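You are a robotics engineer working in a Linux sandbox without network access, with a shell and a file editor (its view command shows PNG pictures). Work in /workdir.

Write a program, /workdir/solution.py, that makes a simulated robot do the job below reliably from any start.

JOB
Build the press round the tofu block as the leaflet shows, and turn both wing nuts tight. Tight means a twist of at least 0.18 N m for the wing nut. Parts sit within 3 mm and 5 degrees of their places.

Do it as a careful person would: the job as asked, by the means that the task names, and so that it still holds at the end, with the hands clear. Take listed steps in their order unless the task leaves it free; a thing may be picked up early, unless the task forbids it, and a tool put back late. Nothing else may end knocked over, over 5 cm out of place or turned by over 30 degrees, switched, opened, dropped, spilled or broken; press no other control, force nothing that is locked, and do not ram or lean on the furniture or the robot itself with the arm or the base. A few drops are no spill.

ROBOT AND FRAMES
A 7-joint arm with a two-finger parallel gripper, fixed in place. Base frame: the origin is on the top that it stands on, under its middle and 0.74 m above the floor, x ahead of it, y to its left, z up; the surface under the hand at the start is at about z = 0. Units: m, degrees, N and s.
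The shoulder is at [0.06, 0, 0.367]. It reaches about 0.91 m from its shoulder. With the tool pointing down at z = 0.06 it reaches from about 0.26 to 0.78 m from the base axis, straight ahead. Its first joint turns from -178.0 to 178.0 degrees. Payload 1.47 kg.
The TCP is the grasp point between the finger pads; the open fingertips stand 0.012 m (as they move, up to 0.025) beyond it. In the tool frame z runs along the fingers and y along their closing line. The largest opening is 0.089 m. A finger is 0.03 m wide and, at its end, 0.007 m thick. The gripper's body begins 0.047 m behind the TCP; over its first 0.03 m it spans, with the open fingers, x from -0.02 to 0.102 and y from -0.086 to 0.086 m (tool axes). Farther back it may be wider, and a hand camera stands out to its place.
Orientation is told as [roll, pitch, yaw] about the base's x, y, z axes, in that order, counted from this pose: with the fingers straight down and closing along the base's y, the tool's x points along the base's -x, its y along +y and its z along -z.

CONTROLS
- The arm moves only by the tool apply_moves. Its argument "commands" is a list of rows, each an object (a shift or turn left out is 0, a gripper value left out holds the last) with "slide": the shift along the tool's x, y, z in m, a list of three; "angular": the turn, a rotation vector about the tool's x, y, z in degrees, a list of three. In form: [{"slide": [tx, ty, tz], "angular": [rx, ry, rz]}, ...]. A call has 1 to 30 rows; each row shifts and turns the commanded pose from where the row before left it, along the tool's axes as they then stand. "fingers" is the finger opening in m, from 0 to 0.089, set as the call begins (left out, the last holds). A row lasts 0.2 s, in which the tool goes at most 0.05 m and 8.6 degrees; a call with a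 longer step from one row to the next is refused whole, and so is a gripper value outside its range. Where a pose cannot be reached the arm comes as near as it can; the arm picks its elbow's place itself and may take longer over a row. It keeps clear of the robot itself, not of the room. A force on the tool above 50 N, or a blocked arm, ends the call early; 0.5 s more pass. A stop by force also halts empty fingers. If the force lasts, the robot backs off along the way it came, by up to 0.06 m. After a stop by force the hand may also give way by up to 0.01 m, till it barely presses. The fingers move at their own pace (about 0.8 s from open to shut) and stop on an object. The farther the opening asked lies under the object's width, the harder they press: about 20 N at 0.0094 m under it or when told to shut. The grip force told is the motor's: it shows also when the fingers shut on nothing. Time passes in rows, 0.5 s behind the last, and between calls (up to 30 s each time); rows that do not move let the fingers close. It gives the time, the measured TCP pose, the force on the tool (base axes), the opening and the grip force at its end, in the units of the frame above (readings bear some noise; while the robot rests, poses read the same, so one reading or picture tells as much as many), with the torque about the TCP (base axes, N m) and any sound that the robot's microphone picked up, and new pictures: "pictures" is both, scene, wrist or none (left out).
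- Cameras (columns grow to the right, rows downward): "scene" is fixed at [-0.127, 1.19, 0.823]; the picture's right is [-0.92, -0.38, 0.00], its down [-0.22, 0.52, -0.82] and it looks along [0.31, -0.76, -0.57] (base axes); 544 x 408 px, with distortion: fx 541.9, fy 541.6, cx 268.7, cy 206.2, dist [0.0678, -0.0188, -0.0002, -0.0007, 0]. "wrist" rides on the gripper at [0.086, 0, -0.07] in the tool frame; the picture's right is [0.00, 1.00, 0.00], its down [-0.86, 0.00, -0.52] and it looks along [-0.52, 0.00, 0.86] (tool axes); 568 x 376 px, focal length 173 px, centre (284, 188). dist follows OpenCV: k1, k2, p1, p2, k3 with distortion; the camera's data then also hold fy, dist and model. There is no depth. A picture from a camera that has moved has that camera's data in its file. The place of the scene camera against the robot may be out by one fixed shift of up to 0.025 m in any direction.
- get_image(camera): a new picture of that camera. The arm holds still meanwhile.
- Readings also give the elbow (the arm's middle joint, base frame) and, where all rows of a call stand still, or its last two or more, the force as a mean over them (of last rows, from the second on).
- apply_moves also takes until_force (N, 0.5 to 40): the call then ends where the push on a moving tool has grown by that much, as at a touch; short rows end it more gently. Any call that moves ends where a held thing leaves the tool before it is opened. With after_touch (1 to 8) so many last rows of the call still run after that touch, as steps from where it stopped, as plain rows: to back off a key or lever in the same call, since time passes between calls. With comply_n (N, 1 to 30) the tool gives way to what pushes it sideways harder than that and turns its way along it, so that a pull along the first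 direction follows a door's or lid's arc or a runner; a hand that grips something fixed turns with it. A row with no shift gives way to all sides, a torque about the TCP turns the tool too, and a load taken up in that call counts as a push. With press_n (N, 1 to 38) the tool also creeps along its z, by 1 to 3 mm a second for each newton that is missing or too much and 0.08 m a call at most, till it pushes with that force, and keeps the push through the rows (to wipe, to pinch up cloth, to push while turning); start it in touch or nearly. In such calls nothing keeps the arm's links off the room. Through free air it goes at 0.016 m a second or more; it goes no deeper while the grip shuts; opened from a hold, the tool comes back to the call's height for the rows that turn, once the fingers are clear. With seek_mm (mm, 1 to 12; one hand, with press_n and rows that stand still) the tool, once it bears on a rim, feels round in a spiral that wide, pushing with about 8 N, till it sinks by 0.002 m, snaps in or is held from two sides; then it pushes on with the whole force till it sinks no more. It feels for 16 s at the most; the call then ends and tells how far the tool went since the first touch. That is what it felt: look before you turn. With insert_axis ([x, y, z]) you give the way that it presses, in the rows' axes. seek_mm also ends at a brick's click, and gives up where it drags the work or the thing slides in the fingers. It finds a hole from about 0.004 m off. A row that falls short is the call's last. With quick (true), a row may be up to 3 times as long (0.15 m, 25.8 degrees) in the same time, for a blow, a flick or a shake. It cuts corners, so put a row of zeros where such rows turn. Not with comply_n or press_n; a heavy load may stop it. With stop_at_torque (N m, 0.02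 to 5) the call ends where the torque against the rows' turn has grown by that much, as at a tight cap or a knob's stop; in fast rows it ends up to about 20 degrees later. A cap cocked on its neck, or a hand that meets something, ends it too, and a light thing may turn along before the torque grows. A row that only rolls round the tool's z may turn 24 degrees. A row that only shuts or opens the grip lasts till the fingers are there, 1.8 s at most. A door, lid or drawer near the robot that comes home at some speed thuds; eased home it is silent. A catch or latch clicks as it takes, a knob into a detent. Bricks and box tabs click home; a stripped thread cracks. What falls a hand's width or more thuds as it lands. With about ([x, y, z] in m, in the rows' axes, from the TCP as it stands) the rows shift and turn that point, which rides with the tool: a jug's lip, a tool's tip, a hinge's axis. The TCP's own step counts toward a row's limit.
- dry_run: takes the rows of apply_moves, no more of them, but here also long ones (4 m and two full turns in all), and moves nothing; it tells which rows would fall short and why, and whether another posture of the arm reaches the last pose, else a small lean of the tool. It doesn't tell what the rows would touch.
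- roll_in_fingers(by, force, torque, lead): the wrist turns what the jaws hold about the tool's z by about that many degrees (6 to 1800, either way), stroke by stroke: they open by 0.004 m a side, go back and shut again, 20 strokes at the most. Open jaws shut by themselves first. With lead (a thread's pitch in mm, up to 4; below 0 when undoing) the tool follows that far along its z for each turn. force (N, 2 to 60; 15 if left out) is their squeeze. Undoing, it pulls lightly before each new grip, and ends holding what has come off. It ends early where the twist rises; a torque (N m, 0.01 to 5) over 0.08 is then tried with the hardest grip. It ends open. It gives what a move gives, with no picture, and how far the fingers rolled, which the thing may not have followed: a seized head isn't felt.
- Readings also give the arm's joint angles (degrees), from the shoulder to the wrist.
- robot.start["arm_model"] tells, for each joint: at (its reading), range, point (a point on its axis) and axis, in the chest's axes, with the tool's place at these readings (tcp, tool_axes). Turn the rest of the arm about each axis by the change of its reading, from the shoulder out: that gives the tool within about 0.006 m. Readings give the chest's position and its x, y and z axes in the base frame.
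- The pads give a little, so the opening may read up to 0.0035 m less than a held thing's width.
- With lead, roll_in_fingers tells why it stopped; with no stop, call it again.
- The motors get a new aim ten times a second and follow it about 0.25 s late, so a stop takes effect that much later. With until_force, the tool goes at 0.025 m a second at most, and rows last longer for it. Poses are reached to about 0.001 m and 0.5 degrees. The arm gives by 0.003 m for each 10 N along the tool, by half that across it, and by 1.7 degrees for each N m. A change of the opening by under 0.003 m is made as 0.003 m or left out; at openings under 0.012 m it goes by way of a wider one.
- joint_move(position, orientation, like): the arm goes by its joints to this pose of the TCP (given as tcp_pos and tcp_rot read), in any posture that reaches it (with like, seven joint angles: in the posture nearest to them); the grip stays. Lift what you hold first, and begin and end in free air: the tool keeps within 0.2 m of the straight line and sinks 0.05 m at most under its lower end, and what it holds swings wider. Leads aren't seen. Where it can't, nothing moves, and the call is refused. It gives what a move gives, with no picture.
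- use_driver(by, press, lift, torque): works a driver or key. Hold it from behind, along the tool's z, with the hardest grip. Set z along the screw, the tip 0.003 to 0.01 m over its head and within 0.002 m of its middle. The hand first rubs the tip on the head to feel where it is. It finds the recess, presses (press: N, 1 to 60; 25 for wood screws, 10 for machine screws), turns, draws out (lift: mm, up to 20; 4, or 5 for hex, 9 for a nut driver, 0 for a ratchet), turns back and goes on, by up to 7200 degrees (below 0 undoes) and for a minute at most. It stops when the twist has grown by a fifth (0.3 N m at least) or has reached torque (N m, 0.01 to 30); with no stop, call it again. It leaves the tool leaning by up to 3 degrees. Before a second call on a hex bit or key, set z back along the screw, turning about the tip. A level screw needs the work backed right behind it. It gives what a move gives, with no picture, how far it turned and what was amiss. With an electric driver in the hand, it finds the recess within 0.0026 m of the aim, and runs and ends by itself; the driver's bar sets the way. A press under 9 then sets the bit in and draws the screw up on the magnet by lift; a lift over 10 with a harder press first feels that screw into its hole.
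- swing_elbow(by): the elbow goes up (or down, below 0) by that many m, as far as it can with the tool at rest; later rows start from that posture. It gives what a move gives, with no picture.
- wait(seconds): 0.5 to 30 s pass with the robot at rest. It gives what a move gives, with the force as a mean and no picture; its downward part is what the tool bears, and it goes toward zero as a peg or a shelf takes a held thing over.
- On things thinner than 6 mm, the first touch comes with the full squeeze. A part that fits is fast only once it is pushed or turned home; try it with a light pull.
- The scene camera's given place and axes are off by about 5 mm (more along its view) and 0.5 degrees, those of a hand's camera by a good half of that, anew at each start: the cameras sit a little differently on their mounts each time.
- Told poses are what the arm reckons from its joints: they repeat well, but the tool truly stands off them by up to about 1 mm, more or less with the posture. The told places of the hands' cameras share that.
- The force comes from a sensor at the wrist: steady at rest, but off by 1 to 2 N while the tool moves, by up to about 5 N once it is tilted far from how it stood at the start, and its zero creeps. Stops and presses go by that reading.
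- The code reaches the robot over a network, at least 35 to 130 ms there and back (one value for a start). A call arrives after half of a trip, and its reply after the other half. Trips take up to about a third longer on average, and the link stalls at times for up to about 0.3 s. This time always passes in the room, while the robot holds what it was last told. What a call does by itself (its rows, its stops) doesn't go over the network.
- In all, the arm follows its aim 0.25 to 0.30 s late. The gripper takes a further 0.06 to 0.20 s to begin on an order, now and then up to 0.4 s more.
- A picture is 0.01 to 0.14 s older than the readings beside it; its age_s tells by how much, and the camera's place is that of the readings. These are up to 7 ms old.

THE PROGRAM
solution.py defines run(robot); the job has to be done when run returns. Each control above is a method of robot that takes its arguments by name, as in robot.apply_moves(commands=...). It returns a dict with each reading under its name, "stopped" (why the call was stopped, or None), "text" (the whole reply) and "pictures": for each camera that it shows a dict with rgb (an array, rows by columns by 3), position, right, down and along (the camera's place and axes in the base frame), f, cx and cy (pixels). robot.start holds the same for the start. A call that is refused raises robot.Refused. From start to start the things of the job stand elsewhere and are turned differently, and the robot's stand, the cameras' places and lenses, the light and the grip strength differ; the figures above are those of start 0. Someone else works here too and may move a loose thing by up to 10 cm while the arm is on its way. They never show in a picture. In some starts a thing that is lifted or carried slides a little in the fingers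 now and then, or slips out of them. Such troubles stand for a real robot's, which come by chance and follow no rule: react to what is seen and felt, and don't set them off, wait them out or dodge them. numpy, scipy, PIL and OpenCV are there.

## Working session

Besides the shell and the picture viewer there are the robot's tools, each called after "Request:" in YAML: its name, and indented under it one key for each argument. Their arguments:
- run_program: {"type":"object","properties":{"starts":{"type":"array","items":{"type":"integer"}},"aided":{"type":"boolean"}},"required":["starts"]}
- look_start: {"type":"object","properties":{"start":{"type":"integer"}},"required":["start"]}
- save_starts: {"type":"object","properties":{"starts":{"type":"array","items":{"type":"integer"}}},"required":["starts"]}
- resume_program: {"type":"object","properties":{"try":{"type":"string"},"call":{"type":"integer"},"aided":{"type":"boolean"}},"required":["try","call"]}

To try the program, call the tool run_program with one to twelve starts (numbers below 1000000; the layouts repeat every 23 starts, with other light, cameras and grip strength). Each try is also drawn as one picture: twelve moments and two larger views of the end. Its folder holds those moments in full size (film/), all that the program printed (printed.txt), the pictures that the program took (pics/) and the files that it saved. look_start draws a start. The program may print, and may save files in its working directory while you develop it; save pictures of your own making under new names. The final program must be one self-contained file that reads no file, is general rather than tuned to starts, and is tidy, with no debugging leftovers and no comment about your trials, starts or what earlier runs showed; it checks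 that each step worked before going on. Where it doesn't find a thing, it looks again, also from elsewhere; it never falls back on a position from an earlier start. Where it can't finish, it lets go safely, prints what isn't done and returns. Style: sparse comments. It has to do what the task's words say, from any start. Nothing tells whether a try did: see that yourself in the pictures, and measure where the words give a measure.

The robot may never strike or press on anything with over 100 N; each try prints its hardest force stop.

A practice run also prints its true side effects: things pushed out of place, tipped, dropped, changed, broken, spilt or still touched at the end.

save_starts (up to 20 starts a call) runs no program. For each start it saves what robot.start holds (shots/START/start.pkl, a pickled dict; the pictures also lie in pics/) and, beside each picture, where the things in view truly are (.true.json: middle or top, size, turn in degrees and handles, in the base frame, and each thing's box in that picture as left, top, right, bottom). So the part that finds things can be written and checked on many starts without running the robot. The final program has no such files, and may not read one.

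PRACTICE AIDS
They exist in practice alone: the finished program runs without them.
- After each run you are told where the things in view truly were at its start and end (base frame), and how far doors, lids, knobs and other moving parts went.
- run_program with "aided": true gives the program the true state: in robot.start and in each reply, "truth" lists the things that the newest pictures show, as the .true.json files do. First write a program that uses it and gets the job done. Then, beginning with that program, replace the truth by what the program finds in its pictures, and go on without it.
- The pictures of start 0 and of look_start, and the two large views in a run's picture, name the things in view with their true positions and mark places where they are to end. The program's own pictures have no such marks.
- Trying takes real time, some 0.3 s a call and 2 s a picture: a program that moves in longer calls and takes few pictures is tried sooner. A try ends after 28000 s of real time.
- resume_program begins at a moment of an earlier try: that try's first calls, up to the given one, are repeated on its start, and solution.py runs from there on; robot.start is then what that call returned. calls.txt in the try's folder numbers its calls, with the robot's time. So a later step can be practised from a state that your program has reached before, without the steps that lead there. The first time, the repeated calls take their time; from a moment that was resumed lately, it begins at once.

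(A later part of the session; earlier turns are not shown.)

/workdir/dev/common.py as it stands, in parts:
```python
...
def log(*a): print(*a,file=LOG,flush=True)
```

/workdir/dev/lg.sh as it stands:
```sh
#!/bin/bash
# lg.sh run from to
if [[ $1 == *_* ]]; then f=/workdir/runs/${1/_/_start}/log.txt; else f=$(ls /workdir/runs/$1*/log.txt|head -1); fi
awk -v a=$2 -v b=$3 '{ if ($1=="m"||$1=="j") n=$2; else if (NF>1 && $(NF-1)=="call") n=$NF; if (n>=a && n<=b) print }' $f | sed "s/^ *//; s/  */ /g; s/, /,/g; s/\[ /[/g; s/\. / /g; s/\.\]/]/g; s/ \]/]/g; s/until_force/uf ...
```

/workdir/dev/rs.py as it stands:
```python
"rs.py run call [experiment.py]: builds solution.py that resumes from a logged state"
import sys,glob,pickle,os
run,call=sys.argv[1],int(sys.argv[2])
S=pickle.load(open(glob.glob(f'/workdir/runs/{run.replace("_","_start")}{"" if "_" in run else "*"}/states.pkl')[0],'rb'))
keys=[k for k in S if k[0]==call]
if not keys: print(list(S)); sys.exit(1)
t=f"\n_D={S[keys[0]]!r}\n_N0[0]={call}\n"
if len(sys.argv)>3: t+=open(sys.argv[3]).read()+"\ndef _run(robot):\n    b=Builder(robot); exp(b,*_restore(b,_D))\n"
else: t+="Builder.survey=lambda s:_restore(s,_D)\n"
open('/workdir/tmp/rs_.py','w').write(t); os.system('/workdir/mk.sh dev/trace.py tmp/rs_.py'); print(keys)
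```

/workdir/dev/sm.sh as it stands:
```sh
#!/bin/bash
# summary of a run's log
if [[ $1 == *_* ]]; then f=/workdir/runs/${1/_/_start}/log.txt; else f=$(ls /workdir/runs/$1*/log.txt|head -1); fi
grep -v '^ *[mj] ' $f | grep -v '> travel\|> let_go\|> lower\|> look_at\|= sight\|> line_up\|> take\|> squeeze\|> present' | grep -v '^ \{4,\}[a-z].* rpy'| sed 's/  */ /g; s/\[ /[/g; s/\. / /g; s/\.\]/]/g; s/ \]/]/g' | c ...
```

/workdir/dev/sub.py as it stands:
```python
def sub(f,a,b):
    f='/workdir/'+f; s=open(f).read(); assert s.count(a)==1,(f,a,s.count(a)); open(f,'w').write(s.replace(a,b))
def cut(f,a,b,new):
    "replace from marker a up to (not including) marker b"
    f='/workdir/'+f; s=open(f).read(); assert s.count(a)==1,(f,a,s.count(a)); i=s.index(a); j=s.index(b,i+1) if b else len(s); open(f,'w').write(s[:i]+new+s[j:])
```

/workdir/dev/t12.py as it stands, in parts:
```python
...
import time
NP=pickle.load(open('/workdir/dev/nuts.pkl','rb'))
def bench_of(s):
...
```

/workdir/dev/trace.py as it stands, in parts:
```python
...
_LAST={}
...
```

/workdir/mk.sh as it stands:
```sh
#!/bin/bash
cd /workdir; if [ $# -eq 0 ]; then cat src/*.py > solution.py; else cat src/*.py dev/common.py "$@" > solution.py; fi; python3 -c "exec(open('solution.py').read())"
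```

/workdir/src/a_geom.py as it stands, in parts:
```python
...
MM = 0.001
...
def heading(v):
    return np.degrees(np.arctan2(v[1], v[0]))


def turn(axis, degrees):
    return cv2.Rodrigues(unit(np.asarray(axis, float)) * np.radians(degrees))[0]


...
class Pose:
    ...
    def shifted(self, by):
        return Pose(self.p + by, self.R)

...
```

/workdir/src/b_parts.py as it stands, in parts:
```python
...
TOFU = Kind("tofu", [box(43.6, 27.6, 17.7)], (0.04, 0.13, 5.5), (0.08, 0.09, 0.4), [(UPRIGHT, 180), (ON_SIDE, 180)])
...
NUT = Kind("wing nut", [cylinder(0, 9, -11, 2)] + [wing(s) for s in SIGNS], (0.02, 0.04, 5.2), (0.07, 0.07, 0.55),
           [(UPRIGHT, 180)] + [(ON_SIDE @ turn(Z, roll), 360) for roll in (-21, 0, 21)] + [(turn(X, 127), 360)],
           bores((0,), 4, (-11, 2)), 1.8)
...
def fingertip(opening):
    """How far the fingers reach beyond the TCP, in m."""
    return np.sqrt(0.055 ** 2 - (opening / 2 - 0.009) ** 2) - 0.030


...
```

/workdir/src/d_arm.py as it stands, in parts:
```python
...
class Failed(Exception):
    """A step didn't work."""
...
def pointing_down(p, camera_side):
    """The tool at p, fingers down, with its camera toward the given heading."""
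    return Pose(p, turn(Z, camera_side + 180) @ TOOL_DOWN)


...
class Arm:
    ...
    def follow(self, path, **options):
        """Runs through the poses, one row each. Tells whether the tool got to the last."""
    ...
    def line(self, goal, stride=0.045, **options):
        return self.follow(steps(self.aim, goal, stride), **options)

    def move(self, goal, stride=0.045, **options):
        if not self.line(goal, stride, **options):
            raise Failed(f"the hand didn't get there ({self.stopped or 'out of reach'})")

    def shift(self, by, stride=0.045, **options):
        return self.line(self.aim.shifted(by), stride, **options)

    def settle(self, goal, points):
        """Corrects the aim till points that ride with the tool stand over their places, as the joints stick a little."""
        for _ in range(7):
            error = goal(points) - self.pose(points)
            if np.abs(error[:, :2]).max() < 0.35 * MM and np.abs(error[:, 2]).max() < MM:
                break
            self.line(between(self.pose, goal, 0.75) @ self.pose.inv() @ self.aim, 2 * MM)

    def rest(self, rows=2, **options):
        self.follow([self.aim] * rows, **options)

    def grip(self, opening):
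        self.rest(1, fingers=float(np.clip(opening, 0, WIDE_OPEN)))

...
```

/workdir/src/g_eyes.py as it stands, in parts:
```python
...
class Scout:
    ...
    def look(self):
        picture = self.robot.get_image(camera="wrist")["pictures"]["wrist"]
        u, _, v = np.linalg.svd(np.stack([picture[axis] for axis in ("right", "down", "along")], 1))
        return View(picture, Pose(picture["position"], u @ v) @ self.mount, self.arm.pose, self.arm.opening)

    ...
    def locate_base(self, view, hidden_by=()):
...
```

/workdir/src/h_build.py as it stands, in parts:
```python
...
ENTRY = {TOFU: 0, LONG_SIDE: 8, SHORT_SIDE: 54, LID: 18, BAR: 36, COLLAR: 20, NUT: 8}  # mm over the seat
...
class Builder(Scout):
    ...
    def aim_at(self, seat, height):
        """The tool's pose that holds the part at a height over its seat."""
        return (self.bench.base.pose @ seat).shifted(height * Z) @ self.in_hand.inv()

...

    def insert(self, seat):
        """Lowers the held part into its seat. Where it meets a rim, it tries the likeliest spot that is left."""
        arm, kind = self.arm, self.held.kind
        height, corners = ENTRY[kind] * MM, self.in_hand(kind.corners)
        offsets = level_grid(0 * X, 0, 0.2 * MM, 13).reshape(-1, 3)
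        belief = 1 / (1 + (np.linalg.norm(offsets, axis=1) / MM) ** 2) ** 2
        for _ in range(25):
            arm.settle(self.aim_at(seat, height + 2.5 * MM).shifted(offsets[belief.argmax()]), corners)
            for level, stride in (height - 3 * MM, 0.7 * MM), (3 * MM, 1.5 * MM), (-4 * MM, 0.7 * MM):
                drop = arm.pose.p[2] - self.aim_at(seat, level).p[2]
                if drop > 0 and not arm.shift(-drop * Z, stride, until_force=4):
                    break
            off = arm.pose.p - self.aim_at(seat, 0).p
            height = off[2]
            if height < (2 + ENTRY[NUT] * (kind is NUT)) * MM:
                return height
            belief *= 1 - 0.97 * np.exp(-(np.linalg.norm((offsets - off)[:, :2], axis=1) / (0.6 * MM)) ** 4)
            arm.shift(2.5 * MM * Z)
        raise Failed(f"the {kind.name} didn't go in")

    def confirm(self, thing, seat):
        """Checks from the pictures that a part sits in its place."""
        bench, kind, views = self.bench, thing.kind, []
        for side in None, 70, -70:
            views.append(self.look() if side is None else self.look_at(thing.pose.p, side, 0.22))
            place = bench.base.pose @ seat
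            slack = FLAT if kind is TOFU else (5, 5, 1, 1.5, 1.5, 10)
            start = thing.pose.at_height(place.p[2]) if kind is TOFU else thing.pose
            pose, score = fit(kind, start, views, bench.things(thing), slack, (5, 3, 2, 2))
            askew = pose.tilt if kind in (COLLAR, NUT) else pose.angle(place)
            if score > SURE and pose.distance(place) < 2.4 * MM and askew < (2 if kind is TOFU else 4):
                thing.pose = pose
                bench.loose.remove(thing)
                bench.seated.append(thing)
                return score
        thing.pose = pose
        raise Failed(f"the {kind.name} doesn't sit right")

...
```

```bash
cd /workdir; python3 - <<'E'
import sys; sys.path.insert(0,'/workdir/dev')
from sub import *
cut('src/h_build.py',"    def insert(self, seat):","    def confirm(",'''    def height_over(self, seat):
        return self.arm.pose.p[2] - self.aim_at(seat, 0).p[2]

    def touch_down(self, seat):
        """Lowers the held part toward its seat till it bears on something."""
        for level, stride in (ENTRY[self.held.kind] - 3, 0.8), (3, 1.5), (-8, 0.8):
            drop = self.height_over(seat) - level * MM
            if drop > 0 and not self.arm.shift(-drop * Z, stride * MM, until_force=3.5):
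                break

    def insert(self, seat):
        """Lowers the held part into its seat, feeling round for the way in where it meets a rim."""
        arm, kind = self.arm, self.held.kind
        arm.move(self.aim_at(seat, max(self.height_over(seat), (ENTRY[kind] + 3) * MM)), 2 * MM)
        for _ in range(5):
            self.touch_down(seat)
            if kind in (TOFU, NUT) or self.height_over(seat) < 3.5 * MM:
                return
            arm.press_down(6, seek_mm=4)
            if self.height_over(seat) < 3.5 * MM:
                return
        raise Failed(f"the {kind.name} didn't go in")

''')
cut('src/d_arm.py',"    def settle(self, goal, points):","    def rest(",'')
sub('src/d_arm.py',"    def grip(self, opening):",'''    def press_down(self, force, **options):
        self.rest(press_n=force, insert_axis=(-self.aim.R[2]).tolist(), **options)
        self.aim = self.pose

    def grip(self, opening):''')
E
python3 dev/rs.py 016_5 321
```

```text
[(321, 'mount_part'), (321, 'approach')]
```

Request:
resume_program:
  try: "016_start5"
  call: 321
  aided: true

```text
start 5: the program ran to its end; ended at 881 s after 209 calls; force stops 0; side effects: none; picture: runs/019_start5/film.png
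truly, at the start (base frame, m): tofu press base middle [0.286, -0.319, 0.07], turned 178.0 degrees; tofu block middle [-0.014, -0.252, 0.028], turned -8.0 degrees; long mould side middle [0.57, -0.198, 0.041], turned -180.0 degrees; short mould side middle [0.57, -0.348, 0.037], turned -180.0 degrees; black collar middle [0.066, -0.277, 0.016], turned -152.0 degrees; long mould side middle [0.57, -0.273, 0.041], turned -180.0 degrees; short mould side middle [0.57, -0.423, 0.037], turned -180.0 degrees; black collar middle [-0.156, -0.313, 0.016], turned -9.0 degrees; press lid middle [-0.18, -0.239, 0.03], turned 26.0 degrees; press bar middle [0.019, -0.391, 0.018], turned 166.0 degrees; wing nut middle [-0.088, -0.489, 0.011], turned 179.0 degrees; wing nut middle [-0.199, -0.351, 0.009], turned 3.0 degrees; tofu press leaflet middle [0.288, -0.586, 0.133], turned -180.0 degrees; green board middle [0.59, -0.313, 0.011], turned -180.0 degrees
truly, at the end (base frame, m): tofu press base middle [0.287, -0.318, 0.07], turned 177.0 degrees; long mould side middle [0.288, -0.282, 0.051], turned 177.0 degrees; short mould side middle [0.235, -0.316, 0.055], turned 87.0 degrees; black collar middle [0.385, -0.323, 0.126], turned 99.0 degrees; long mould side middle [0.285, -0.354, 0.051], turned 177.0 degrees; short mould side middle [0.339, -0.321, 0.055], turned 87.0 degrees; black collar middle [0.19, -0.314, 0.126], turned -55.0 degrees; press lid middle [0.287, -0.319, 0.084], turned 177.0 degrees; press bar middle [0.286, -0.319, 0.112], turned -3.0 degrees; wing nut middle [0.385, -0.323, 0.143], turned -114.0 degrees; wing nut middle [0.189, -0.314, 0.145], turned 83.0 degrees; teal board middle [-0.03, -0.313, 0.005], turned 180.0 degrees; tofu press leaflet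 middle [0.288, -0.586, 0.133], turned -180.0 degrees
The press is built and both wing nuts are tight.
cpu 9 pics 21 clock 880.5
```

```bash
cd /workdir; dev/sm.sh 019; dev/lg.sh 019 337 420 170 | grep -v "fingers: 0.054\| 9 \[0 0 0\]" | head -50
```

```text
> mount_part wing nut call 321
 > approach wing nut [-87.3 -488.6 11] rpy [-0 0 -0.5]  call 321
 = recognise 0.5862 wing nut [-88.3 -481.9 8.2] rpy [-130.3 -6.3 2.3] TRUE d [-0.3 7.1 -2.8] yaw 179.0 tilt 0 v0
 = recognise 0.6703 wing nut [-88.1 -488.2 11] rpy [-0 -0 -1.1] TRUE d [-0.1 0.8 0] yaw 179.0 tilt 0 v1
 = recognise 0.6657 wing nut [-87.9 -487.6 11] rpy [-0 0 -0.2] TRUE d [0.1 1.4 -0] yaw 179.0 tilt 0 v2
 = recognise 0.5778 wing nut [-88.2 -488.2 11] rpy [-0 0 -1.1] TRUE d [-0.2 0.8 0] yaw 179.0 tilt 0 v3
 = inspect_grip 0.7387 vs grasp [-0.1 -1.3 -0.6] rpy [-1.1 -1.9 1.6] TRUE d [0.4 -0.1 -1.4] yaw 179.0 tilt 0 v4
 = inspect_grip 0.6664 vs grasp [0 -1 -0.5] rpy [-0.7 -0.6 -1.7] TRUE d [0.5 -0.3 -0.7] yaw 131.0 tilt 2 v5
 = locate_base 0.5537 [285.4 -320.6 -0] rpy [0 -0 178.3] TRUE d [-0.6 -1.6 -70] yaw 178.0 tilt 0
 = inspect_grip 0.7249 vs grasp [0.1 -1.1 -0.9] rpy [-1.3 -0.3 -0.4] TRUE d [-0.1 -0.3 -0.5] yaw 135.0 tilt 1 v6
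 = locate_base 0.5587 [285.3 -320.4 -0] rpy [0 -0 178.2] TRUE d [-0.7 -1.4 -70] yaw 178.0 tilt 0
 > insert [-98 0 143] rpy [0 0 135] call 346
 > touch_down [-98 0 143] rpy [0 0 135] call 347
 > screw_down call 348
 = confirm 0.4054 [-99.1 -0.7 142.5] rpy [-1.8 1.4 43.8] TRUE d [0.4 0.3 -0.5] yaw -114.0 tilt 0 v9
> mount_part wing nut call 425
 > approach wing nut [-198.7 -351.5 9.3] rpy [85.8 -20.1 2.9]  call 425
 = recognise 0.7001 wing nut [-198.5 -349.6 9] rpy [91.2 -17.1 3.1] TRUE d [0.5 1.4 0] yaw 3.0 tilt 89 v10
 = recognise 0.671 wing nut [-198.7 -349.6 8.5] rpy [90.5 -16.9 3.8] TRUE d [0.3 1.4 -0.5] yaw 3.0 tilt 89 v11
 = inspect_grip 0.2585 vs grasp [-0.6 -0.1 0.7] rpy [-1.2 6.6 0.7] TRUE d [4 1.9 -0.6] yaw -11.0 tilt 89 v12
 > put_down  call 437
 refused joint_move it found no way there; nothing moved [-51 -22 -20 150 101 -52 8]
 refused joint_move it found no way there; nothing moved [-51 -22 -20 150 101 -52 8]
 = inspect_grip 0.3063 vs grasp [-1.4 -0.4 0.5] rpy [0 12.2 -0.7] TRUE d [0.2 -3.6 -1.5] yaw -71.0 tilt 30 v13
 > approach wing nut [-139.7 -295.4 21] rpy [0 0 -62.6]  call 449
 = recognise 0.6768 wing nut [-136.6 -293.9 21] rpy [0 0 -59.9] TRUE d [-0.6 0.1 -0] yaw -60.0 tilt 0 v14
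 = recognise 0.5642 wing nut [-136.4 -294 21] rpy [0 0 -58.8] TRUE d [-0.4 0 0] yaw -60.0 tilt 0 v15
 = inspect_grip 0.6711 vs grasp [0.2 1.1 -0.2] rpy [1 -1.6 -1] TRUE d [-0.5 0.1 0.1] yaw -60.0 tilt 1 v16
 = inspect_grip 0.7369 vs grasp [0.2 2.4 -2] rpy [2.2 0.1 -0.1] TRUE d [-1 0.2 -1.7] yaw 118.0 tilt 1 v17
 = locate_base 0.5704 [286.5 -319 -0] rpy [0 -0 178.1] TRUE d [0.5 0 -70] yaw 178.0 tilt 0
 = inspect_grip 0.7516 vs grasp [-0.2 1.7 -1.7] rpy [1.8 -0.4 -0.4] TRUE d [-0.7 0 -1.9] yaw 117.0 tilt 2 v18
 = locate_base 0.5605 [286.8 -318.7 -0] rpy [0 -0 178.2] TRUE d [0.8 0.3 -70] yaw 178.0 tilt 0
 > insert [98 0 143] rpy [0 0 -60] call 467
 > touch_down [98 0 143] rpy [0 0 -60] call 468
 > screw_down call 469
 = confirm 0.6913 [97.9 -1.7 143.7] rpy [2.4 -0.2 85.6] TRUE d [-0 0.2 -1.3] yaw 83.0 tilt 0 v20
m 337 7 [0 0 13.3] {uf: 4} [-87.9 -487.7 36.1] [0.2,0.0,-91.0] w 53.6 g 0.1 F [-0.1,0.2,0.1] T [-0.02,-0.02,0.01] 
m 338 1 [0 0 0] {fingers: 0.028} [-87.9 -487.8 36.4] [0.2,0.0,-91.0] w 41.6 g 25.2 F [0.1,0.1,0.6] T [-0.01,0.0,0.0] 
m 339 5 [-0 -0 -16] {} [-88.6 -487.8 52.9] [0.2,0.0,-91.0] w 41.6 g 26.2 F [0.0,0.0,-0.4] T [0.01,0.0,0.01] 
= inspect_grip 0.7387 vs grasp [-0.1 -1.3 -0.6] rpy [-1.1 -1.9 1.6] TRUE d [0.4 -0.1 -1.4] yaw 179.0 tilt 0 v4
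> line_up [-98 0 143] rpy [0 0 135] call 340
> travel [386.5 -320.8 222.3] rpy [-178.1 -1 41.9] [386.5 -320.8 169.2] rpy [-178.1 -1 41.9] [386.5 -320.8 169.2] rpy [-179 1.9 -48.1] [386.5 -320.8 169.2] rpy [178.1 1 -
m 341 9 [-0 -0 -169.9] {} [-88.5 -487.3 222.4] [0.2,0.1,-91.1] w 41.6 g 25.4 F [0.0,0.1,-0.3] T [0.0,0.0,0.01] 
j 342 [386 -321 222] [-15 8 -31 126 7 49 -92] [-6 -0 6 0 -1 -0 1] w 41.6 g 25.6 
= inspect_grip 0.6664 vs grasp [0 -1 -0.5] rpy [-0.7 -0.6 -1.7] TRUE d [0.5 -0.3 -0.7] yaw 131.0 tilt 2 v5
= locate_base 0.5537 [285.4 -320.6 -0] rpy [0 -0 178.3] TRUE d [-0.6 -1.6 -70] yaw 178.0 tilt 0
= sight None [285.4 -320.6 -0] rpy [0 -0 178.3] TRUE d [-0.6 -1.6 -70] yaw 178.0 tilt 0
m 344 1 [-3.6 0.4 9.9] {} [383.7 -322.8 212.1] [-0.7,0.6,-134.8] w 41.6 g 26.1 F [-0.3,0.2,-0.3] T [-0.01,-0.02,0.01] 
m 345 6 [-0.4 0.3 28.1] {uf: 5} [383.7 -322.9 184] [-0.7,0.6,-134.8] w 41.6 g 25.9 F [-0.1,0.3,-0.3] T [-0.04,-0.01,0.01] 
= inspect_grip 0.7249 vs grasp [0.1 -1.1 -0.9] rpy [-1.3 -0.3 -0.4] TRUE d [-0.1 -0.3 -0.5] yaw 135.0 tilt 1 v6
= locate_base 0.5587 [285.3 -320.4 -0] rpy [0 -0 178.2] TRUE d [-0.7 -1.4 -70] yaw 178.0 tilt 0
= sight None [285.3 -320.4 -0] rpy [0 -0 178.2] TRUE d [-0.7 -1.4 -70] yaw 178.0 tilt 0
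> insert [-98 0 143] rpy [0 0 135] call 346
m 347 1 [-0.1 -0.3 0.1] {} [382.7 -323.2 184] [-0.2,1.3,-136.1] w 41.6 g 26.0 F [0.1,0.0,-0.4] T [0.0,0.02,0.01] 
> touch_down [-98 0 143] rpy [0 0 135] call 347
m 348 12 [-0.2 0 9.5] {uf: 3.5} [384.2 -322.7 176.6] [-0.1,1.3,-136.1] w 41.6 g 25.7 F [0.4,0.4,-0.2] T [0.03,-0.06,0.01] stopped in row 12 F
> screw_down call 348
m 349 1 [-0 0 0.7] {} [384.2 -322.8 176.7] [-0.2,1.3,-136.1] w 41.6 g 25.8 F [0.3,0.5,-0.2] T [0.02,-0.04,0.01] 
m 350 30 [0 0 0.6] {stop_at_torque: 0.12} [383.4 -322.6 175.6] [0.2,-1.5,43.7] w 41.6 g 25.8 F [0.0,0.1,-2.8] T [-0.05,-0.11,0.01] 
m 353 1 [0 0 0] {fingers: 0.028} [383.3 -322.5 176.5] [-0.1,1.1,-136.4] w 41.6 g 26.4 F [-1.2,1.1,0.3] T [0.06,0.03,0.03] 
m 354 30 [0 0 0.6] {stop_at_torque: 0.12} [384.3 -322 175.8] [0.2,-1.6,43.7] w 41.6 g 26.1 F [2.2,2.0,0.3] T [-0.11,-0.19,0.04] 
m 357 1 [0 0 0] {fingers: 0.028} [383.8 -322.6 176.6] [-0.3,1.1,-136.2] w 41.6 g 25.8 F [-1.2,1.4,0.3] T [0.02,0.0,0.02] 
m 358 30 [0 0 0.6] {stop_at_torque: 0.12} [384 -322.1 176] [-0.1,-1.6,43.6] w 42.0 g 25.7 F [1.7,2.6,0.0] T [-0.08,-0.21,0.03] 
m 361 1 [0 0 0] {fingers: 0.028} [383.8 -322.6 176.3] [-0.1,1.2,-136.2] w 42.0 g 25.9 F [0.0,0.0,0.5] T [0.0,-0.03,0.02] 
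m 362 30 [0 0 0.6] {stop_at_torque: 0.12} [384.2 -322.7 175.8] [0.1,-1.6,43.5] w 42.0 g 26.3 F [2.2,1.9,0.1] T [-0.09,-0.19,0.03] 
m 365 1 [0 0 0] {fingers: 0.028} [383.8 -322.8 176.8] [0.1,1.3,-136.4] w 42.0 g 25.3 F [1.9,-1.7,0.6] T [-0.01,-0.02,0.02] 
m 366 30 [0 0 0.6] {stop_at_torque: 0.12} [384 -322.6 175.9] [-0.3,-1.6,43.8] w 42.0 g 26.5 F [2.3,1.8,0.1] T [-0.08,-0.21,0.03] 
m 369 1 [0 0 0] {fingers: 0.028} [383.7 -323.2 176.8] [-0.4,1.5,-136.2] w 42.0 g 25.5 F [0.9,-1.0,0.2] T [0.01,0.02,0.02] 
m 370 30 [0 0 0.6] {stop_at_torque: 0.12} [384.3 -322.8 176] [0.0,-1.6,43.5] w 42.0 g 25.8 F [2.5,1.5,0.1] T [-0.13,-0.28,0.03] 
m 373 1 [0 0 0] {fingers: 0.028} [383.8 -322.8 176.4] [-0.1,1.3,-136.4] w 42.0 g 26.0 F [-0.1,-0.3,0.6] T [0.01,-0.05,0.02] 
m 374 30 [0 0 0.6] {stop_at_torque: 0.12} [384.2 -323.1 175.9] [-0.1,-1.6,43.5] w 42.0 g 25.6 F [2.1,1.6,0.1] T [-0.11,-0.29,0.03] 
m 377 1 [0 0 0] {fingers: 0.028} [383.5 -323.1 177] [0.0,1.2,-136.6] w 42.0 g 25.7 F [1.7,-1.6,0.4] T [-0.02,-0.04,0.03] 
m 378 30 [-0.2 0.6 5.6] {stop_at_torque: 0.12} [384 -322.7 173.6] [0.0,-1.8,44.0] w 42.0 g 25.9 F [-0.1,2.0,6.0] T [-0.04,-0.14,0.02] 
m 381 1 [0 0 0] {fingers: 0.028} [383.3 -323.5 171.8] [-0.3,1.3,-136.0] w 42.0 g 25.9 F [-2.0,-1.2,0.7] T [0.03,-0.01,0.02] 
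m 382 30 [0 0 0.6] {stop_at_torque: 0.12} [384.4 -322.3 170.9] [-0.2,-1.8,43.8] w 42.0 g 25.8 F [1.1,1.9,-0.1] T [-0.09,-0.23,0.03] 
m 385 1 [0 0 0] {fingers: 0.028} [383.5 -323.2 171.3] [0.0,1.5,-136.1] w 42.0 g 25.7 F [-0.9,0.8,0.3] T [0.04,-0.01,0.02] 
m 386 30 [0 0 0.6] {stop_at_torque: 0.12} [384.5 -322.4 170.6] [-0.3,-1.7,43.7] w 42.0 g 25.6 F [1.4,2.7,-0.1] T [-0.09,-0.17,0.02] 
m 389 1 [0 0 0] {fingers: 0.028} [383.6 -323.4 171.8] [-0.3,1.4,-135.9] w 42.0 g 25.9 F [0.2,-0.3,0.5] T [0.0,0.0,0.02] 
m 390 30 [0 0 0.6] {stop_at_torque: 0.12} [384.4 -322.5 170.9] [-0.3,-1.4,43.9] w 42.0 g 25.6 F [1.9,2.5,-0.1] T [-0.1,-0.2,0.03] 
m 393 1 [0 0 0] {fingers: 0.028} [383.6 -323.5 171.7] [-0.1,1.4,-136.0] w 42.0 g 26.0 F [-0.5,0.1,0.4] T [0.04,0.01,0.01] 
m 394 30 [0 0 0.6] {stop_at_torque: 0.12} [383.5 -322.9 171.2] [-1.3,0.4,163.5] w 42.0 g 25.4 F [-0.1,0.8,0.2] T [0.03,0.05,-0.12] stopped in row 12: the torque grew by t
m 395 3 [0 0 0] {} [383.5 -322.9 171.2] [-1.3,0.5,163.7] w 42.0 g 25.5 F [0.0,0.2,0.1] T [0.03,0.01,-0.08] 
m 396 1 [0 0 0] {} [383.5 -322.8 171.2] [-1.3,0.5,161.3] w 42.0 g 25.8 F [0.1,-0.2,-0.1] T [0.0,0.0,0.16] 
m 397 3 [0 0 0] {} [383.5 -322.8 171.2] [-1.3,0.5,161.2] w 42.0 g 25.7 F [0.1,-0.1,-0.1] T [0.02,-0.02,0.09] 
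m 398 1 [0 0 0] {} [383.5 -322.8 171.2] [-1.3,0.5,158.4] w 42.0 g 25.5 F [0.0,-0.3,0.0] T [-0.06,0.01,0.25] 
m 399 3 [0 0 0] {} [383.5 -322.8 171.2] [-1.4,0.5,158.3] w 42.0 g 25.9 F [0.3,-0.3,-0.1] T [0.06,0.0,0.11] 
```

```bash
cd /workdir; dev/lg.sh 019 350 354 170; echo; dev/lg.sh 019 399 423 150 | cut -d' ' -f2,3,8-; echo; dev/lg.sh 019 468 530 170 | grep -v "fingers: 0.0\| 9 \[0 0 0\]" | cut -d' ' -f2,3,8-; sed -n 1,12p runs/019*/calls.txt | cut -c1-200
```

```text
m 350 30 [0 0 0.6] {stop_at_torque: 0.12} [383.4 -322.6 175.6] [0.2,-1.5,43.7] w 41.6 g 25.8 F [0.0,0.1,-2.8] T [-0.05,-0.11,0.01] 
m 351 1 [0 0 0] {fingers: 0.054} [383.4 -322.6 176.8] [0.2,-1.5,43.7] w 54.3 g 0.1 F [-0.2,-0.2,0.0] T [0.03,-0.03,0.01] 
m 352 9 [0 0 0] {} [383.7 -322.8 176.6] [-0.1,1.1,-136.4] w 54.3 g 0.1 F [-0.1,-0.5,0.0] T [0.08,-0.01,0.01] 
m 353 1 [0 0 0] {fingers: 0.028} [383.3 -322.5 176.5] [-0.1,1.1,-136.4] w 41.6 g 26.4 F [-1.2,1.1,0.3] T [0.06,0.03,0.03] 
m 354 30 [0 0 0.6] {stop_at_torque: 0.12} [384.3 -322 175.8] [0.2,-1.6,43.7] w 41.6 g 26.1 F [2.2,2.0,0.3] T [-0.11,-0.19,0.04] 

399 3 [383.5 -322.8 171.2] [-1.4,0.5,158.3] w 42.0 g 25.9 F [0.3,-0.3,-0.1] T [0.06,0.0,0.11] 
400 1 [383.4 -322.7 171.3] [-1.4,0.5,155.3] w 42.0 g 25.9 F [-0.4,-0.4,0.0] T [0.01,-0.06,0.3] 
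401 3 [383.4 -322.8 171.3] [-1.4,0.5,155.2] w 42.0 g 26.0 F [-0.3,0.0,0.2] T [0.05,-0.04,0.11] 
402 1 [383.6 -322.8 171.3] [-1.4,0.5,152.7] w 42.0 g 25.8 F [0.8,-1.0,-0.1] T [0.03,0.0,0.28] 
403 3 [383.6 -322.8 171.3] [-1.4,0.5,152.5] w 42.0 g 25.7 F [0.7,-0.6,-0.1] T [0.07,-0.1,0.17] 
404 1 [383.3 -322.7 171.2] [-1.5,0.4,149.2] w 42.0 g 26.0 F [-0.4,-0.1,0.4] T [0.01,-0.03,0.13] 
405 3 [383.4 -322.7 171.2] [-1.5,0.2,149.1] w 42.0 g 26.0 F [-0.2,0.0,0.0] T [0.04,-0.01,0.19] 
406 1 [383.4 -322.7 171.1] [-1.6,0.2,146.1] w 42.0 g 26.0 F [0.0,-0.1,-0.1] T [0.02,-0.03,0.19] 
407 3 [383.4 -322.7 171.1] [-1.6,0.2,146.0] w 42.0 g 26.6 F [-0.2,-0.1,0.0] T [0.15,-0.09,0.06] 
408 1 [383.4 -322.7 171.1] [-1.7,0.2,143.2] w 41.6 g 26.1 F [0.2,-0.3,-0.3] T [0.03,-0.02,0.12] 
409 3 [383.4 -322.7 171.1] [-1.7,0.2,143.1] w 41.6 g 25.6 F [0.4,-0.4,-0.1] T [0.03,0.01,0.06] 
410 1 [383.4 -322.6 171] [-1.5,0.1,140.0] w 41.2 g 26.1 F [-0.1,-0.2,-0.1] T [0.0,-0.02,0.07] 
411 3 [383.4 -322.6 171] [-1.6,0.1,139.9] w 41.2 g 26.3 F [0.2,0.0,-0.2] T [0.02,-0.01,0.04] 
412 1 [383.9 -323 171] [-1.6,0.2,137.1] w 40.9 g 25.6 F [1.0,-1.2,-0.2] T [0.06,-0.05,0.04] 
413 3 [383.8 -323 171] [-1.7,0.2,137.0] w 40.9 g 25.7 F [1.1,-1.8,0.1] T [0.08,-0.09,-0.12] 
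414 1 [383.9 -322.9 171] [-1.5,0.0,133.9] w 40.5 g 26.2 F [0.6,-0.3,0.2] T [0.05,-0.03,-0.06] 
415 3 [383.9 -323 171] [-1.5,-0.1,133.9] w 40.5 g 26.0 F [0.3,0.0,0.3] T [0.03,-0.02,-0.11] 
416 1 [384.1 -323.1 171.2] [-1.6,0.1,130.5] w 39.5 g 24.5 F [1.6,-2.1,-0.2] T [0.04,-0.07,-0.11] 
417 3 [384 -323.1 171.2] [-1.6,0.1,130.4] w 39.1 g 24.0 F [1.9,-2.0,-0.2] T [0.08,-0.08,-0.13] 
418 1 [383.8 -322.6 171.1] [-1.3,-0.4,127.5] w 38.4 g 21.9 F [1.4,1.1,0.5] T [-0.11,0.04,-0.26] 
let_go call
419 1 0.054} [383.8 -322.6 171] [-1.3,-0.4,128.0] w 54.0 g 0.0 F [-0.1,0.0,-0.2] T [0.01,0.0,0.01] 
420 4 [382.7 -323.2 206.2] [-1.3,-0.3,128.0] w 54.0 g 0.2 F [-0.3,-0.1,-0.3] T [0.03,-0.04,0.01] 
look_at [0.3834 call 421
travel [341.1 0 25.2] call 421
422 [341 1 131 -0 45 -76] [3 0 -3 -0 -0 0 0] w 54.0 g 0.0 
look_at [0.3834 call 423
travel [407.3 0 -114.8] call 423

468 1 [189.1 -314.5 181.7] [0.5,1.7,-151.6] w 41.6 g 25.7 F [-0.1,0.0,-0.3] T [0.01,-0.02,0.01] 
touch_down [98 0 -60] call 468
469 13 3.5} [189.2 -314.7 171.5] [0.4,1.7,-151.6] w 41.6 g 25.9 F [0.1,1.6,0.6] T [0.0,0.03,0.0] stopped in row 13 F
screw_down call
470 1 [189.2 -314.7 171.5] [0.4,1.7,-151.6] w 41.6 g 25.8 F [0.2,1.8,0.2] T [0.04,0.04,0.01] 
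471 30 0.12} [187.6 -314.2 170.9] [-0.3,-1.8,28.2] w 41.6 g 26.3 F [-5.5,1.5,-0.4] T [-0.16,-0.09,0.03] 
475 30 0.12} [187.6 -314.2 170.7] [-0.6,-1.7,28.2] w 41.6 g 26.0 F [-4.9,1.5,0.1] T [-0.05,-0.01,0.03] 
479 30 0.12} [187.6 -314.4 170.6] [-0.5,-1.6,28.3] w 41.6 g 26.6 F [-4.8,1.6,0.0] T [-0.21,-0.06,0.02] 
483 30 0.12} [187.8 -314.2 170.7] [-0.6,-1.7,28.3] w 41.6 g 26.2 F [-4.0,0.5,-0.2] T [0.0,0.02,0.03] 
487 30 0.12} [187.8 -314.4 170.4] [-0.6,-1.8,28.3] w 41.6 g 26.1 F [-3.8,0.9,0.1] T [-0.01,-0.01,0.02] 
491 30 0.12} [187.8 -314 170.5] [-0.6,-1.5,28.2] w 41.6 g 26.4 F [-3.8,0.3,0.0] T [-0.21,-0.06,0.03] 
495 30 0.12} [188.2 -314 170.8] [-0.5,-1.8,28.4] w 41.6 g 25.9 F [-2.7,2.3,0.0] T [0.02,0.01,0.03] 
499 30 0.12} [187.6 -314.2 170.5] [-0.5,-1.6,28.2] w 42.0 g 26.2 F [-5.2,1.5,0.1] T [-0.07,-0.02,0.04] 
500 3 [187.6 -314.3 170.5] [-0.4,-1.6,28.2] w 42.0 g 25.7 F [-5.2,1.6,-0.1] T [-0.05,0.02,0.03] 
501 1 [187.6 -314.3 170.5] [-0.3,-1.9,25.3] w 42.0 g 25.6 F [-4.8,1.7,-0.1] T [-0.13,0.02,0.03] 
502 3 [187.6 -314.3 170.4] [-0.3,-1.9,25.3] w 42.0 g 26.4 F [-5.1,2.0,-0.1] T [-0.16,-0.01,0.03] 
503 1 [187.6 -314.2 170.4] [-0.3,-1.7,22.1] w 42.0 g 25.4 F [-4.7,1.9,0.2] T [-0.06,-0.01,0.03] 
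504 3 [187.6 -314.2 170.4] [-0.2,-1.6,22.1] w 42.0 g 25.8 F [-4.3,1.5,0.1] T [-0.04,0.01,0.02] 
505 1 [187.6 -314.2 170.4] [-0.1,-1.9,19.1] w 42.0 g 25.5 F [-4.8,1.8,-0.1] T [-0.14,0.04,0.03] 
506 3 [187.6 -314.2 170.4] [-0.1,-1.7,19.3] w 42.0 g 25.6 F [-4.2,1.3,0.0] T [-0.04,0.06,-0.02] 
507 1 [187.7 -314.2 170.4] [0.0,-1.5,16.5] w 42.0 g 25.9 F [-5.3,1.1,0.0] T [-0.06,-0.01,0.04] 
508 3 [187.7 -314.2 170.4] [0.1,-1.5,16.5] w 42.0 g 26.4 F [-5.2,1.1,-0.2] T [-0.04,0.0,0.02] 
509 1 [187.7 -314.1 170.4] [0.2,-1.4,13.2] w 42.0 g 26.1 F [-4.7,1.0,0.0] T [-0.06,0.04,0.02] 
510 3 [187.7 -314.1 170.4] [0.2,-1.4,13.2] w 42.0 g 25.9 F [-5.0,1.4,-0.1] T [-0.09,0.04,0.03] 
511 1 [187.7 -314.1 170.4] [0.2,-1.7,10.2] w 42.0 g 25.6 F [-4.6,1.0,0.1] T [-0.07,0.07,0.02] 
512 3 [187.7 -314.1 170.4] [0.2,-1.7,10.2] w 42.0 g 26.3 F [-4.6,1.2,0.0] T [-0.07,0.09,0.03] 
513 1 [187.7 -314.1 170.4] [0.3,-1.5,7.3] w 42.0 g 25.5 F [-4.7,1.1,0.1] T [-0.04,0.02,0.03] 
514 3 [187.7 -314.1 170.4] [0.4,-1.5,7.3] w 42.0 g 26.0 F [-4.8,1.0,-0.1] T [-0.02,0.03,0.03] 
515 1 [187.7 -314 170.4] [0.4,-1.8,4.3] w 42.0 g 26.1 F [-5.4,0.6,0.0] T [0.03,0.13,0.03] 
516 3 [187.7 -314 170.4] [0.4,-1.8,4.3] w 42.0 g 25.8 F [-4.9,0.5,0.0] T [0.0,0.1,0.03] 
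517 1 [187.7 -314 170.4] [0.5,-1.6,1.2] w 42.0 g 25.5 F [-4.9,0.8,0.1] T [-0.05,0.06,0.03] 
518 3 [187.7 -314 170.4] [0.5,-1.6,1.2] w 42.0 g 26.5 F [-4.7,0.6,-0.1] T [0.0,0.08,0.02] 
519 1 [187.7 -314 170.4] [0.6,-1.7,-1.9] w 42.0 g 26.1 F [-5.4,1.0,0.1] T [-0.05,0.08,-0.03] 
520 3 [187.8 -314 170.4] [0.7,-1.6,-1.8] w 42.0 g 26.3 F [-5.0,0.9,-0.1] T [0.01,0.07,-0.02] 
521 1 [187.8 -314 170.4] [0.7,-1.3,-4.6] w 42.0 g 25.8 F [-4.5,1.5,0.0] T [0.01,0.06,0.04] 
522 3 [187.8 -314 170.4] [0.8,-1.3,-4.6] w 42.0 g 26.2 F [-4.5,1.3,-0.2] T [0.05,0.06,0.03] 
523 1 [187.9 -313.9 170.4] [0.8,-1.2,-7.9] w 42.0 g 25.7 F [-4.9,0.7,-0.1] T [0.04,0.02,0.02] 
let_go call
525 4 [189.4 -315 206.4] [0.4,-1.6,-7.5] w 54.3 g 0.0 F [-0.1,0.0,0.0] T [0.01,-0.02,0.01] 
look_at [0.1901 call 526
travel [140.3 0 2.5] call 526
527 [140 5 155 2 44 -80] [1 0 -1 -0 -0 0 0] w 54.3 g 0.1 
confirm 0.6913 [2.4 -0.2 85.6] TRUE d [-0 0.2 -1.3] yaw 83.0 tilt 0 v20
1 0.8 s apply_moves
2 5.7 s joint_move
3 5.7 s get_image
4 7.7 s joint_move
5 7.7 s get_image
6 9.8 s joint_move
7 9.8 s get_image
8 11.3 s joint_move
9 11.4 s get_image
10 13.0 s joint_move
11 13.1 s get_image
12 15.3 s joint_move
```

```bash
cd /workdir; cat > dev/k2.py <<'E'
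def exp(b):
    a=b.arm; a.aim=a.pose; a.grip(0.054); c=b.bench.base.pose([-0.098,0,0]); c=a.pose([0,0,0.02])*[1,1,0]
    a.shift(0.03*Z)
    for d,r in (0.04,0),(0.06,0),(0.14,0),(0.06,3),(0.14,-3):
        a.follow([a.aim@Pose([0,0,-d*MM*i],turn(Z,r*i)) for i in range(1,31)]); a.aim=a.pose
    T=pointing_down(c+Z*(0.144+fingertip(0.022)),heading(a.aim.x))
    a.line(T.shifted(0.03*Z)); a.line(T,0.005)
    a.follow([T@Pose(R=turn(Z,15*i)) for i in range(1,7)]); a.grip(0.022)
    a.follow([a.aim@Pose(R=turn(Z,4*i)) for i in range(1,31)],stop_at_torque=0.1); log(a.reply['text'])
    for k in range(14):
        a.rest(3)
        a.follow([a.aim@Pose(R=turn(Z,1.5))])
        if a.torque[2]>0.5: break
    a.rest(10); a.rest(10)
    a.follow([a.aim@Pose(R=turn(Z,-8))]); b.held=None; b.locate_base(b.look()); log([t for t in _LAST['truth'] if 'nut' in t['name']])
E
python3 dev/rs.py 019 348 dev/k2.py
```

```text
[(348, 'screw_down')]
```

Request:
resume_program:
  try: "019_start5"
  call: 393
  aided: true

```text
start 5: the program ran to its end; ended at 731 s after 44 calls; force stops 0; side effects: none; picture: runs/020_start5/film.png
truly, at the start (base frame, m): tofu press base middle [0.286, -0.319, 0.07], turned 178.0 degrees; tofu block middle [-0.014, -0.252, 0.028], turned -8.0 degrees; long mould side middle [0.57, -0.198, 0.041], turned -180.0 degrees; short mould side middle [0.57, -0.348, 0.037], turned -180.0 degrees; black collar middle [0.066, -0.277, 0.016], turned -152.0 degrees; long mould side middle [0.57, -0.273, 0.041], turned -180.0 degrees; short mould side middle [0.57, -0.423, 0.037], turned -180.0 degrees; black collar middle [-0.156, -0.313, 0.016], turned -9.0 degrees; press lid middle [-0.18, -0.239, 0.03], turned 26.0 degrees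; press bar middle [0.019, -0.391, 0.018], turned 166.0 degrees; wing nut middle [-0.088, -0.489, 0.011], turned 179.0 degrees; wing nut middle [-0.199, -0.351, 0.009], turned 3.0 degrees; tofu press leaflet middle [0.288, -0.586, 0.133], turned -180.0 degrees; green board middle [0.59, -0.313, 0.011], turned -180.0 degrees
truly, at the end (base frame, m): tofu press base middle [0.286, -0.319, 0.07], turned 178.0 degrees; long mould side middle [0.288, -0.283, 0.051], turned 178.0 degrees; short mould side middle [0.234, -0.317, 0.055], turned 88.0 degrees; black collar middle [0.385, -0.323, 0.126], turned 100.0 degrees; long mould side middle [0.285, -0.355, 0.051], turned 178.0 degrees; short mould side middle [0.338, -0.321, 0.055], turned 88.0 degrees; black collar middle [0.189, -0.316, 0.126], turned -55.0 degrees; press lid middle [0.287, -0.32, 0.084], turned 178.0 degrees; press bar middle [0.286, -0.319, 0.112], turned -3.0 degrees; wing nut middle [0.384, -0.323, 0.143], turned -126.0 degrees; wing nut middle [-0.199, -0.351, 0.009], turned 3.0 degrees; green board middle [0.59, -0.313, 0.011], turned -180.0 degrees; tofu press leaflet middle [0.288, -0.586, 0.133], turned -180.0 degrees; teal board middle [-0.03, -0.313, 0.005], turned -180.0 degrees
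cpu 0 pics 1 clock 731.2
```

```bash
cd /workdir; dev/lg.sh 020 0 999 330 | grep -v "^tcp\|^chest\|^elbow\|^grip\|^ft_\|^clock"
```

```text
m 349 1 [0 0 0] {fingers: 0.054} [383.7 -323.3 171.8] [-0.1,1.4,-136.0] w 54.3 g 0.0 F [-0.1,0.0,0.2] T [0.0,-0.02,0.01] 
m 350 1 [0.7 -0.1 -30] {} [383.6 -323 201.3] [-0.1,1.4,-136.0] w 54.3 g 0.1 F [0.1,-0.1,0.1] T [0.03,0.01,0.01] 
m 351 30 [0 0 -1.2] {} [383.6 -323.2 201.2] [-0.1,1.4,-136.0] w 54.3 g 0.0 F [0.0,0.1,0.0] T [-0.01,0.01,0.0] 
m 352 30 [0 -0 -1.8] {} [383.5 -323.3 204] [-0.1,1.4,-136.0] w 54.3 g 0.1 F [-0.2,-0.1,-0.1] T [0.02,-0.03,0.0] 
m 353 30 [-0 0 -4.2] {} [383.5 -323 207.9] [-0.1,1.4,-136.0] w 54.3 g 0.0 F [0.0,0.0,-0.1] T [0.02,-0.01,0.0] 
m 354 30 [0 0 -1.8] {} [383.7 -323.3 210.8] [-1.6,0.0,133.8] w 54.3 g 0.0 F [0.0,-0.2,0.0] T [0.04,0.0,0.01] 
m 355 30 [0 -0 -4.2] {} [383.6 -323.1 213.3] [-0.1,1.5,-136.0] w 54.3 g 0.1 F [0.0,-0.1,0.0] T [0.02,0.01,0.01] 
m 356 1 [0 0.2 14.3] {} [383.6 -323.6 198.8] [-0.1,-0.1,-136.1] w 54.3 g 0.1 F [0.0,0.1,0.0] T [0.0,0.0,0.01] 
m 357 7 [-0 0 30] {} [383.8 -323.4 168.9] [-0.1,0.0,-136.1] w 54.3 g 0.0 F [0.0,0.1,0.0] T [0.0,0.0,0.01] 
m 358 6 [0 0 0] {} [384 -323.6 169.1] [-0.2,0.0,133.6] w 54.3 g 0.1 F [0.2,0.1,0.2] T [0.0,0.03,0.01] 
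m 359 1 [0 0 0] {fingers: 0.022} [384.1 -323.5 169.1] [-0.2,0.0,133.6] w 21.7 g 0.1 F [0.0,-0.2,0.1] T [0.04,0.0,0.01] 
m 360 30 [0 0 0] {stop_at_torque: 0.1} [384.3 -323.3 169.3] [-0.2,-0.1,46.9] w 22.0 g 1.0 F [0.0,-0.4,0.0] T [0.01,0.0,0.06] stopped in row 23: the torque grew by the amount asked; the 
joint angles: [7.8,20.3,-53.0,129.8,25.5,40.3,69.7]
joints allow a turn about the tools z of: [130.0,-260.0]
stopped in row 23: the torque grew by the amount asked; the commanded pose is now the measured one
m 361 3 [0 0 0] {} [384.3 -323.3 169.3] [-0.2,-0.1,46.9] w 22.0 g 1.5 F [-0.1,-0.6,-0.1] T [0.02,0.0,0.06] 
m 362 1 [0 0 0] {} [384.3 -323.2 169.3] [-0.2,-0.1,45.8] w 22.4 g 2.0 F [-0.1,0.0,-0.1] T [0.01,-0.01,0.1] 
m 363 3 [0 0 0] {} [384.3 -323.2 169.3] [-0.2,-0.1,45.8] w 22.4 g 1.9 F [0.0,0.1,-0.2] T [0.03,0.0,0.09] 
m 364 1 [0 0 0] {} [384.3 -323.2 169.3] [-0.2,-0.1,44.2] w 22.8 g 2.2 F [-0.2,-0.2,-0.3] T [0.05,0.0,0.15] 
m 365 3 [0 0 0] {} [384.3 -323.2 169.3] [-0.2,-0.1,44.2] w 22.8 g 2.3 F [-0.1,0.0,-0.1] T [-0.02,-0.01,0.12] 
m 366 1 [0 0 0] {} [384.3 -323.2 169.3] [-0.2,-0.1,42.9] w 22.8 g 2.6 F [-0.3,0.2,0.0] T [0.02,-0.03,0.15] 
m 367 3 [0 0 0] {} [384.3 -323.2 169.3] [-0.2,-0.1,42.9] w 22.8 g 2.6 F [-0.1,0.1,-0.1] T [-0.02,0.0,0.13] 
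m 368 1 [0 0 0] {} [384.3 -323.1 169.3] [-0.2,-0.1,41.3] w 23.2 g 2.9 F [-0.2,-0.3,-0.1] T [0.03,0.0,0.18] 
m 369 3 [0 0 0] {} [384.3 -323.1 169.3] [-0.2,-0.1,41.3] w 23.2 g 3.4 F [-0.2,-0.1,-0.2] T [0.0,-0.03,0.15] 
m 370 1 [0 0 0] {} [384.3 -323.1 169.3] [-0.2,-0.1,40.0] w 23.2 g 3.4 F [-0.3,-0.1,-0.1] T [0.01,-0.01,0.21] 
m 371 3 [0 0 0] {} [384.3 -323.1 169.3] [-0.2,-0.1,39.8] w 23.2 g 3.6 F [-0.3,-0.4,0.0] T [0.04,-0.02,0.18] 
m 372 1 [0 0 0] {} [384.3 -323 169.3] [-0.1,-0.1,38.1] w 24.3 g 0.4 F [0.1,-0.1,0.0] T [0.03,0.02,0.0] 
m 373 3 [0 0 0] {} [384.3 -323 169.2] [-0.1,-0.1,38.0] w 21.7 g 0.0 F [0.0,0.2,0.0] T [-0.01,0.0,0.0] 
m 374 1 [0 0 0] {} [384.3 -323.1 169.3] [-0.1,-0.1,36.7] w 21.7 g 0.1 F [0.0,0.0,0.1] T [0.02,-0.01,0.0] 
m 375 3 [0 0 0] {} [384.3 -322.9 169.1] [-0.1,-0.1,36.7] w 21.7 g 0.1 F [0.2,0.1,-0.1] T [-0.01,0.03,0.0] 
m 376 1 [0 0 0] {} [384.1 -323 169.1] [-0.1,-0.1,34.9] w 22.4 g 1.0 F [-0.3,-0.1,-0.2] T [0.02,-0.02,0.05] 
m 377 3 [0 0 0] {} [384.2 -323 169.1] [-0.1,-0.1,34.9] w 22.4 g 1.0 F [-0.7,-0.3,-0.2] T [0.03,0.0,0.05] 
m 378 1 [0 0 0] {} [384.2 -322.8 169.1] [-0.1,-0.1,33.6] w 23.2 g 2.9 F [-0.2,0.2,0.1] T [0.02,0.02,0.11] 
m 379 3 [0 0 0] {} [384.2 -322.8 169.1] [-0.1,-0.1,33.6] w 23.2 g 3.1 F [-0.1,0.6,-0.2] T [0.03,-0.05,0.11] 
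m 380 1 [0 0 0] {} [384.1 -323 169.2] [-0.1,-0.1,32.3] w 25.6 g 0.0 F [0.0,-0.1,-0.2] T [0.03,0.0,0.0] 
m 381 3 [0 0 0] {} [384.2 -322.9 169.1] [-0.1,-0.1,32.0] w 22.0 g 0.0 F [0.0,0.0,-0.2] T [0.02,-0.01,0.01] 
m 382 1 [0 0 0] {} [384.2 -322.8 169.1] [-0.1,-0.1,30.6] w 22.4 g 1.2 F [-0.2,0.0,0.3] T [0.04,0.0,0.05] 
m 383 3 [0 0 0] {} [384.2 -322.8 169.1] [-0.1,-0.1,30.6] w 22.4 g 1.6 F [0.1,0.3,0.0] T [0.04,0.0,0.06] 
m 384 1 [0 0 0] {} [383.4 -324 169.4] [-0.1,-0.1,29.4] w 26.0 g 0.5 F [-0.1,0.1,0.1] T [-0.03,-0.01,0.01] 
m 385 3 [0 0 0] {} [384.4 -322.9 169.2] [-0.1,-0.1,29.1] w 22.4 g 0.1 F [-0.1,0.1,0.0] T [-0.01,0.01,0.01] 
m 386 1 [0 0 0] {} [384.3 -322.8 169.2] [-0.1,-0.1,28.3] w 22.0 g 0.0 F [0.0,0.2,-0.4] T [-0.03,-0.01,0.01] 
m 387 3 [0 0 0] {} [384.3 -322.9 169.4] [-0.1,-0.1,27.6] w 22.4 g 0.5 F [-0.3,0.0,0.0] T [0.01,0.0,0.02] 
m 388 1 [0 0 0] {} [384.4 -322.8 169.4] [-0.1,-0.1,27.0] w 19.2 g 16.2 F [0.4,-0.1,-0.2] T [0.0,0.02,0.59] 
m 389 10 [0 0 0] {} [384.3 -322.8 169.4] [-0.1,-0.1,25.9] w 23.6 g 0.0 F [-0.1,0.0,-0.1] T [0.0,-0.01,0.01] stopped in row 2: the held thing left the tool; the commande
m 390 10 [0 0 0] {} [384.3 -322.8 169.4] [-0.1,-0.1,25.9] w 20.7 g 0.1 F [0.0,0.3,-0.1] T [-0.04,-0.01,0.0] 
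m 391 1 [0 0 0] {} [384.4 -322.8 169.2] [-0.1,0.0,33.9] w 20.7 g 0.1 F [-0.1,0.1,-0.1] T [-0.01,-0.02,0.01] 
= locate_base 0.8162 [286.4 -319.5 -0] rpy [0 -0 178.3] TRUE d [0.4 -0.5 -70] yaw 178.0 tilt 0
[{name: wing nut,centre: [0.384,-0.323,0.143],size: [0.042,0.018,0.022],yaw: -126.0,tilt: 0,foot_top_z: [0.132,0.154]},{name: wing nut,centre: [-0.199,-0.351,0.009],size: [0.042,0.018,0.022],yaw: 3.0,tilt: 89,foot_top_z: [-0.007,0.025]}]
```

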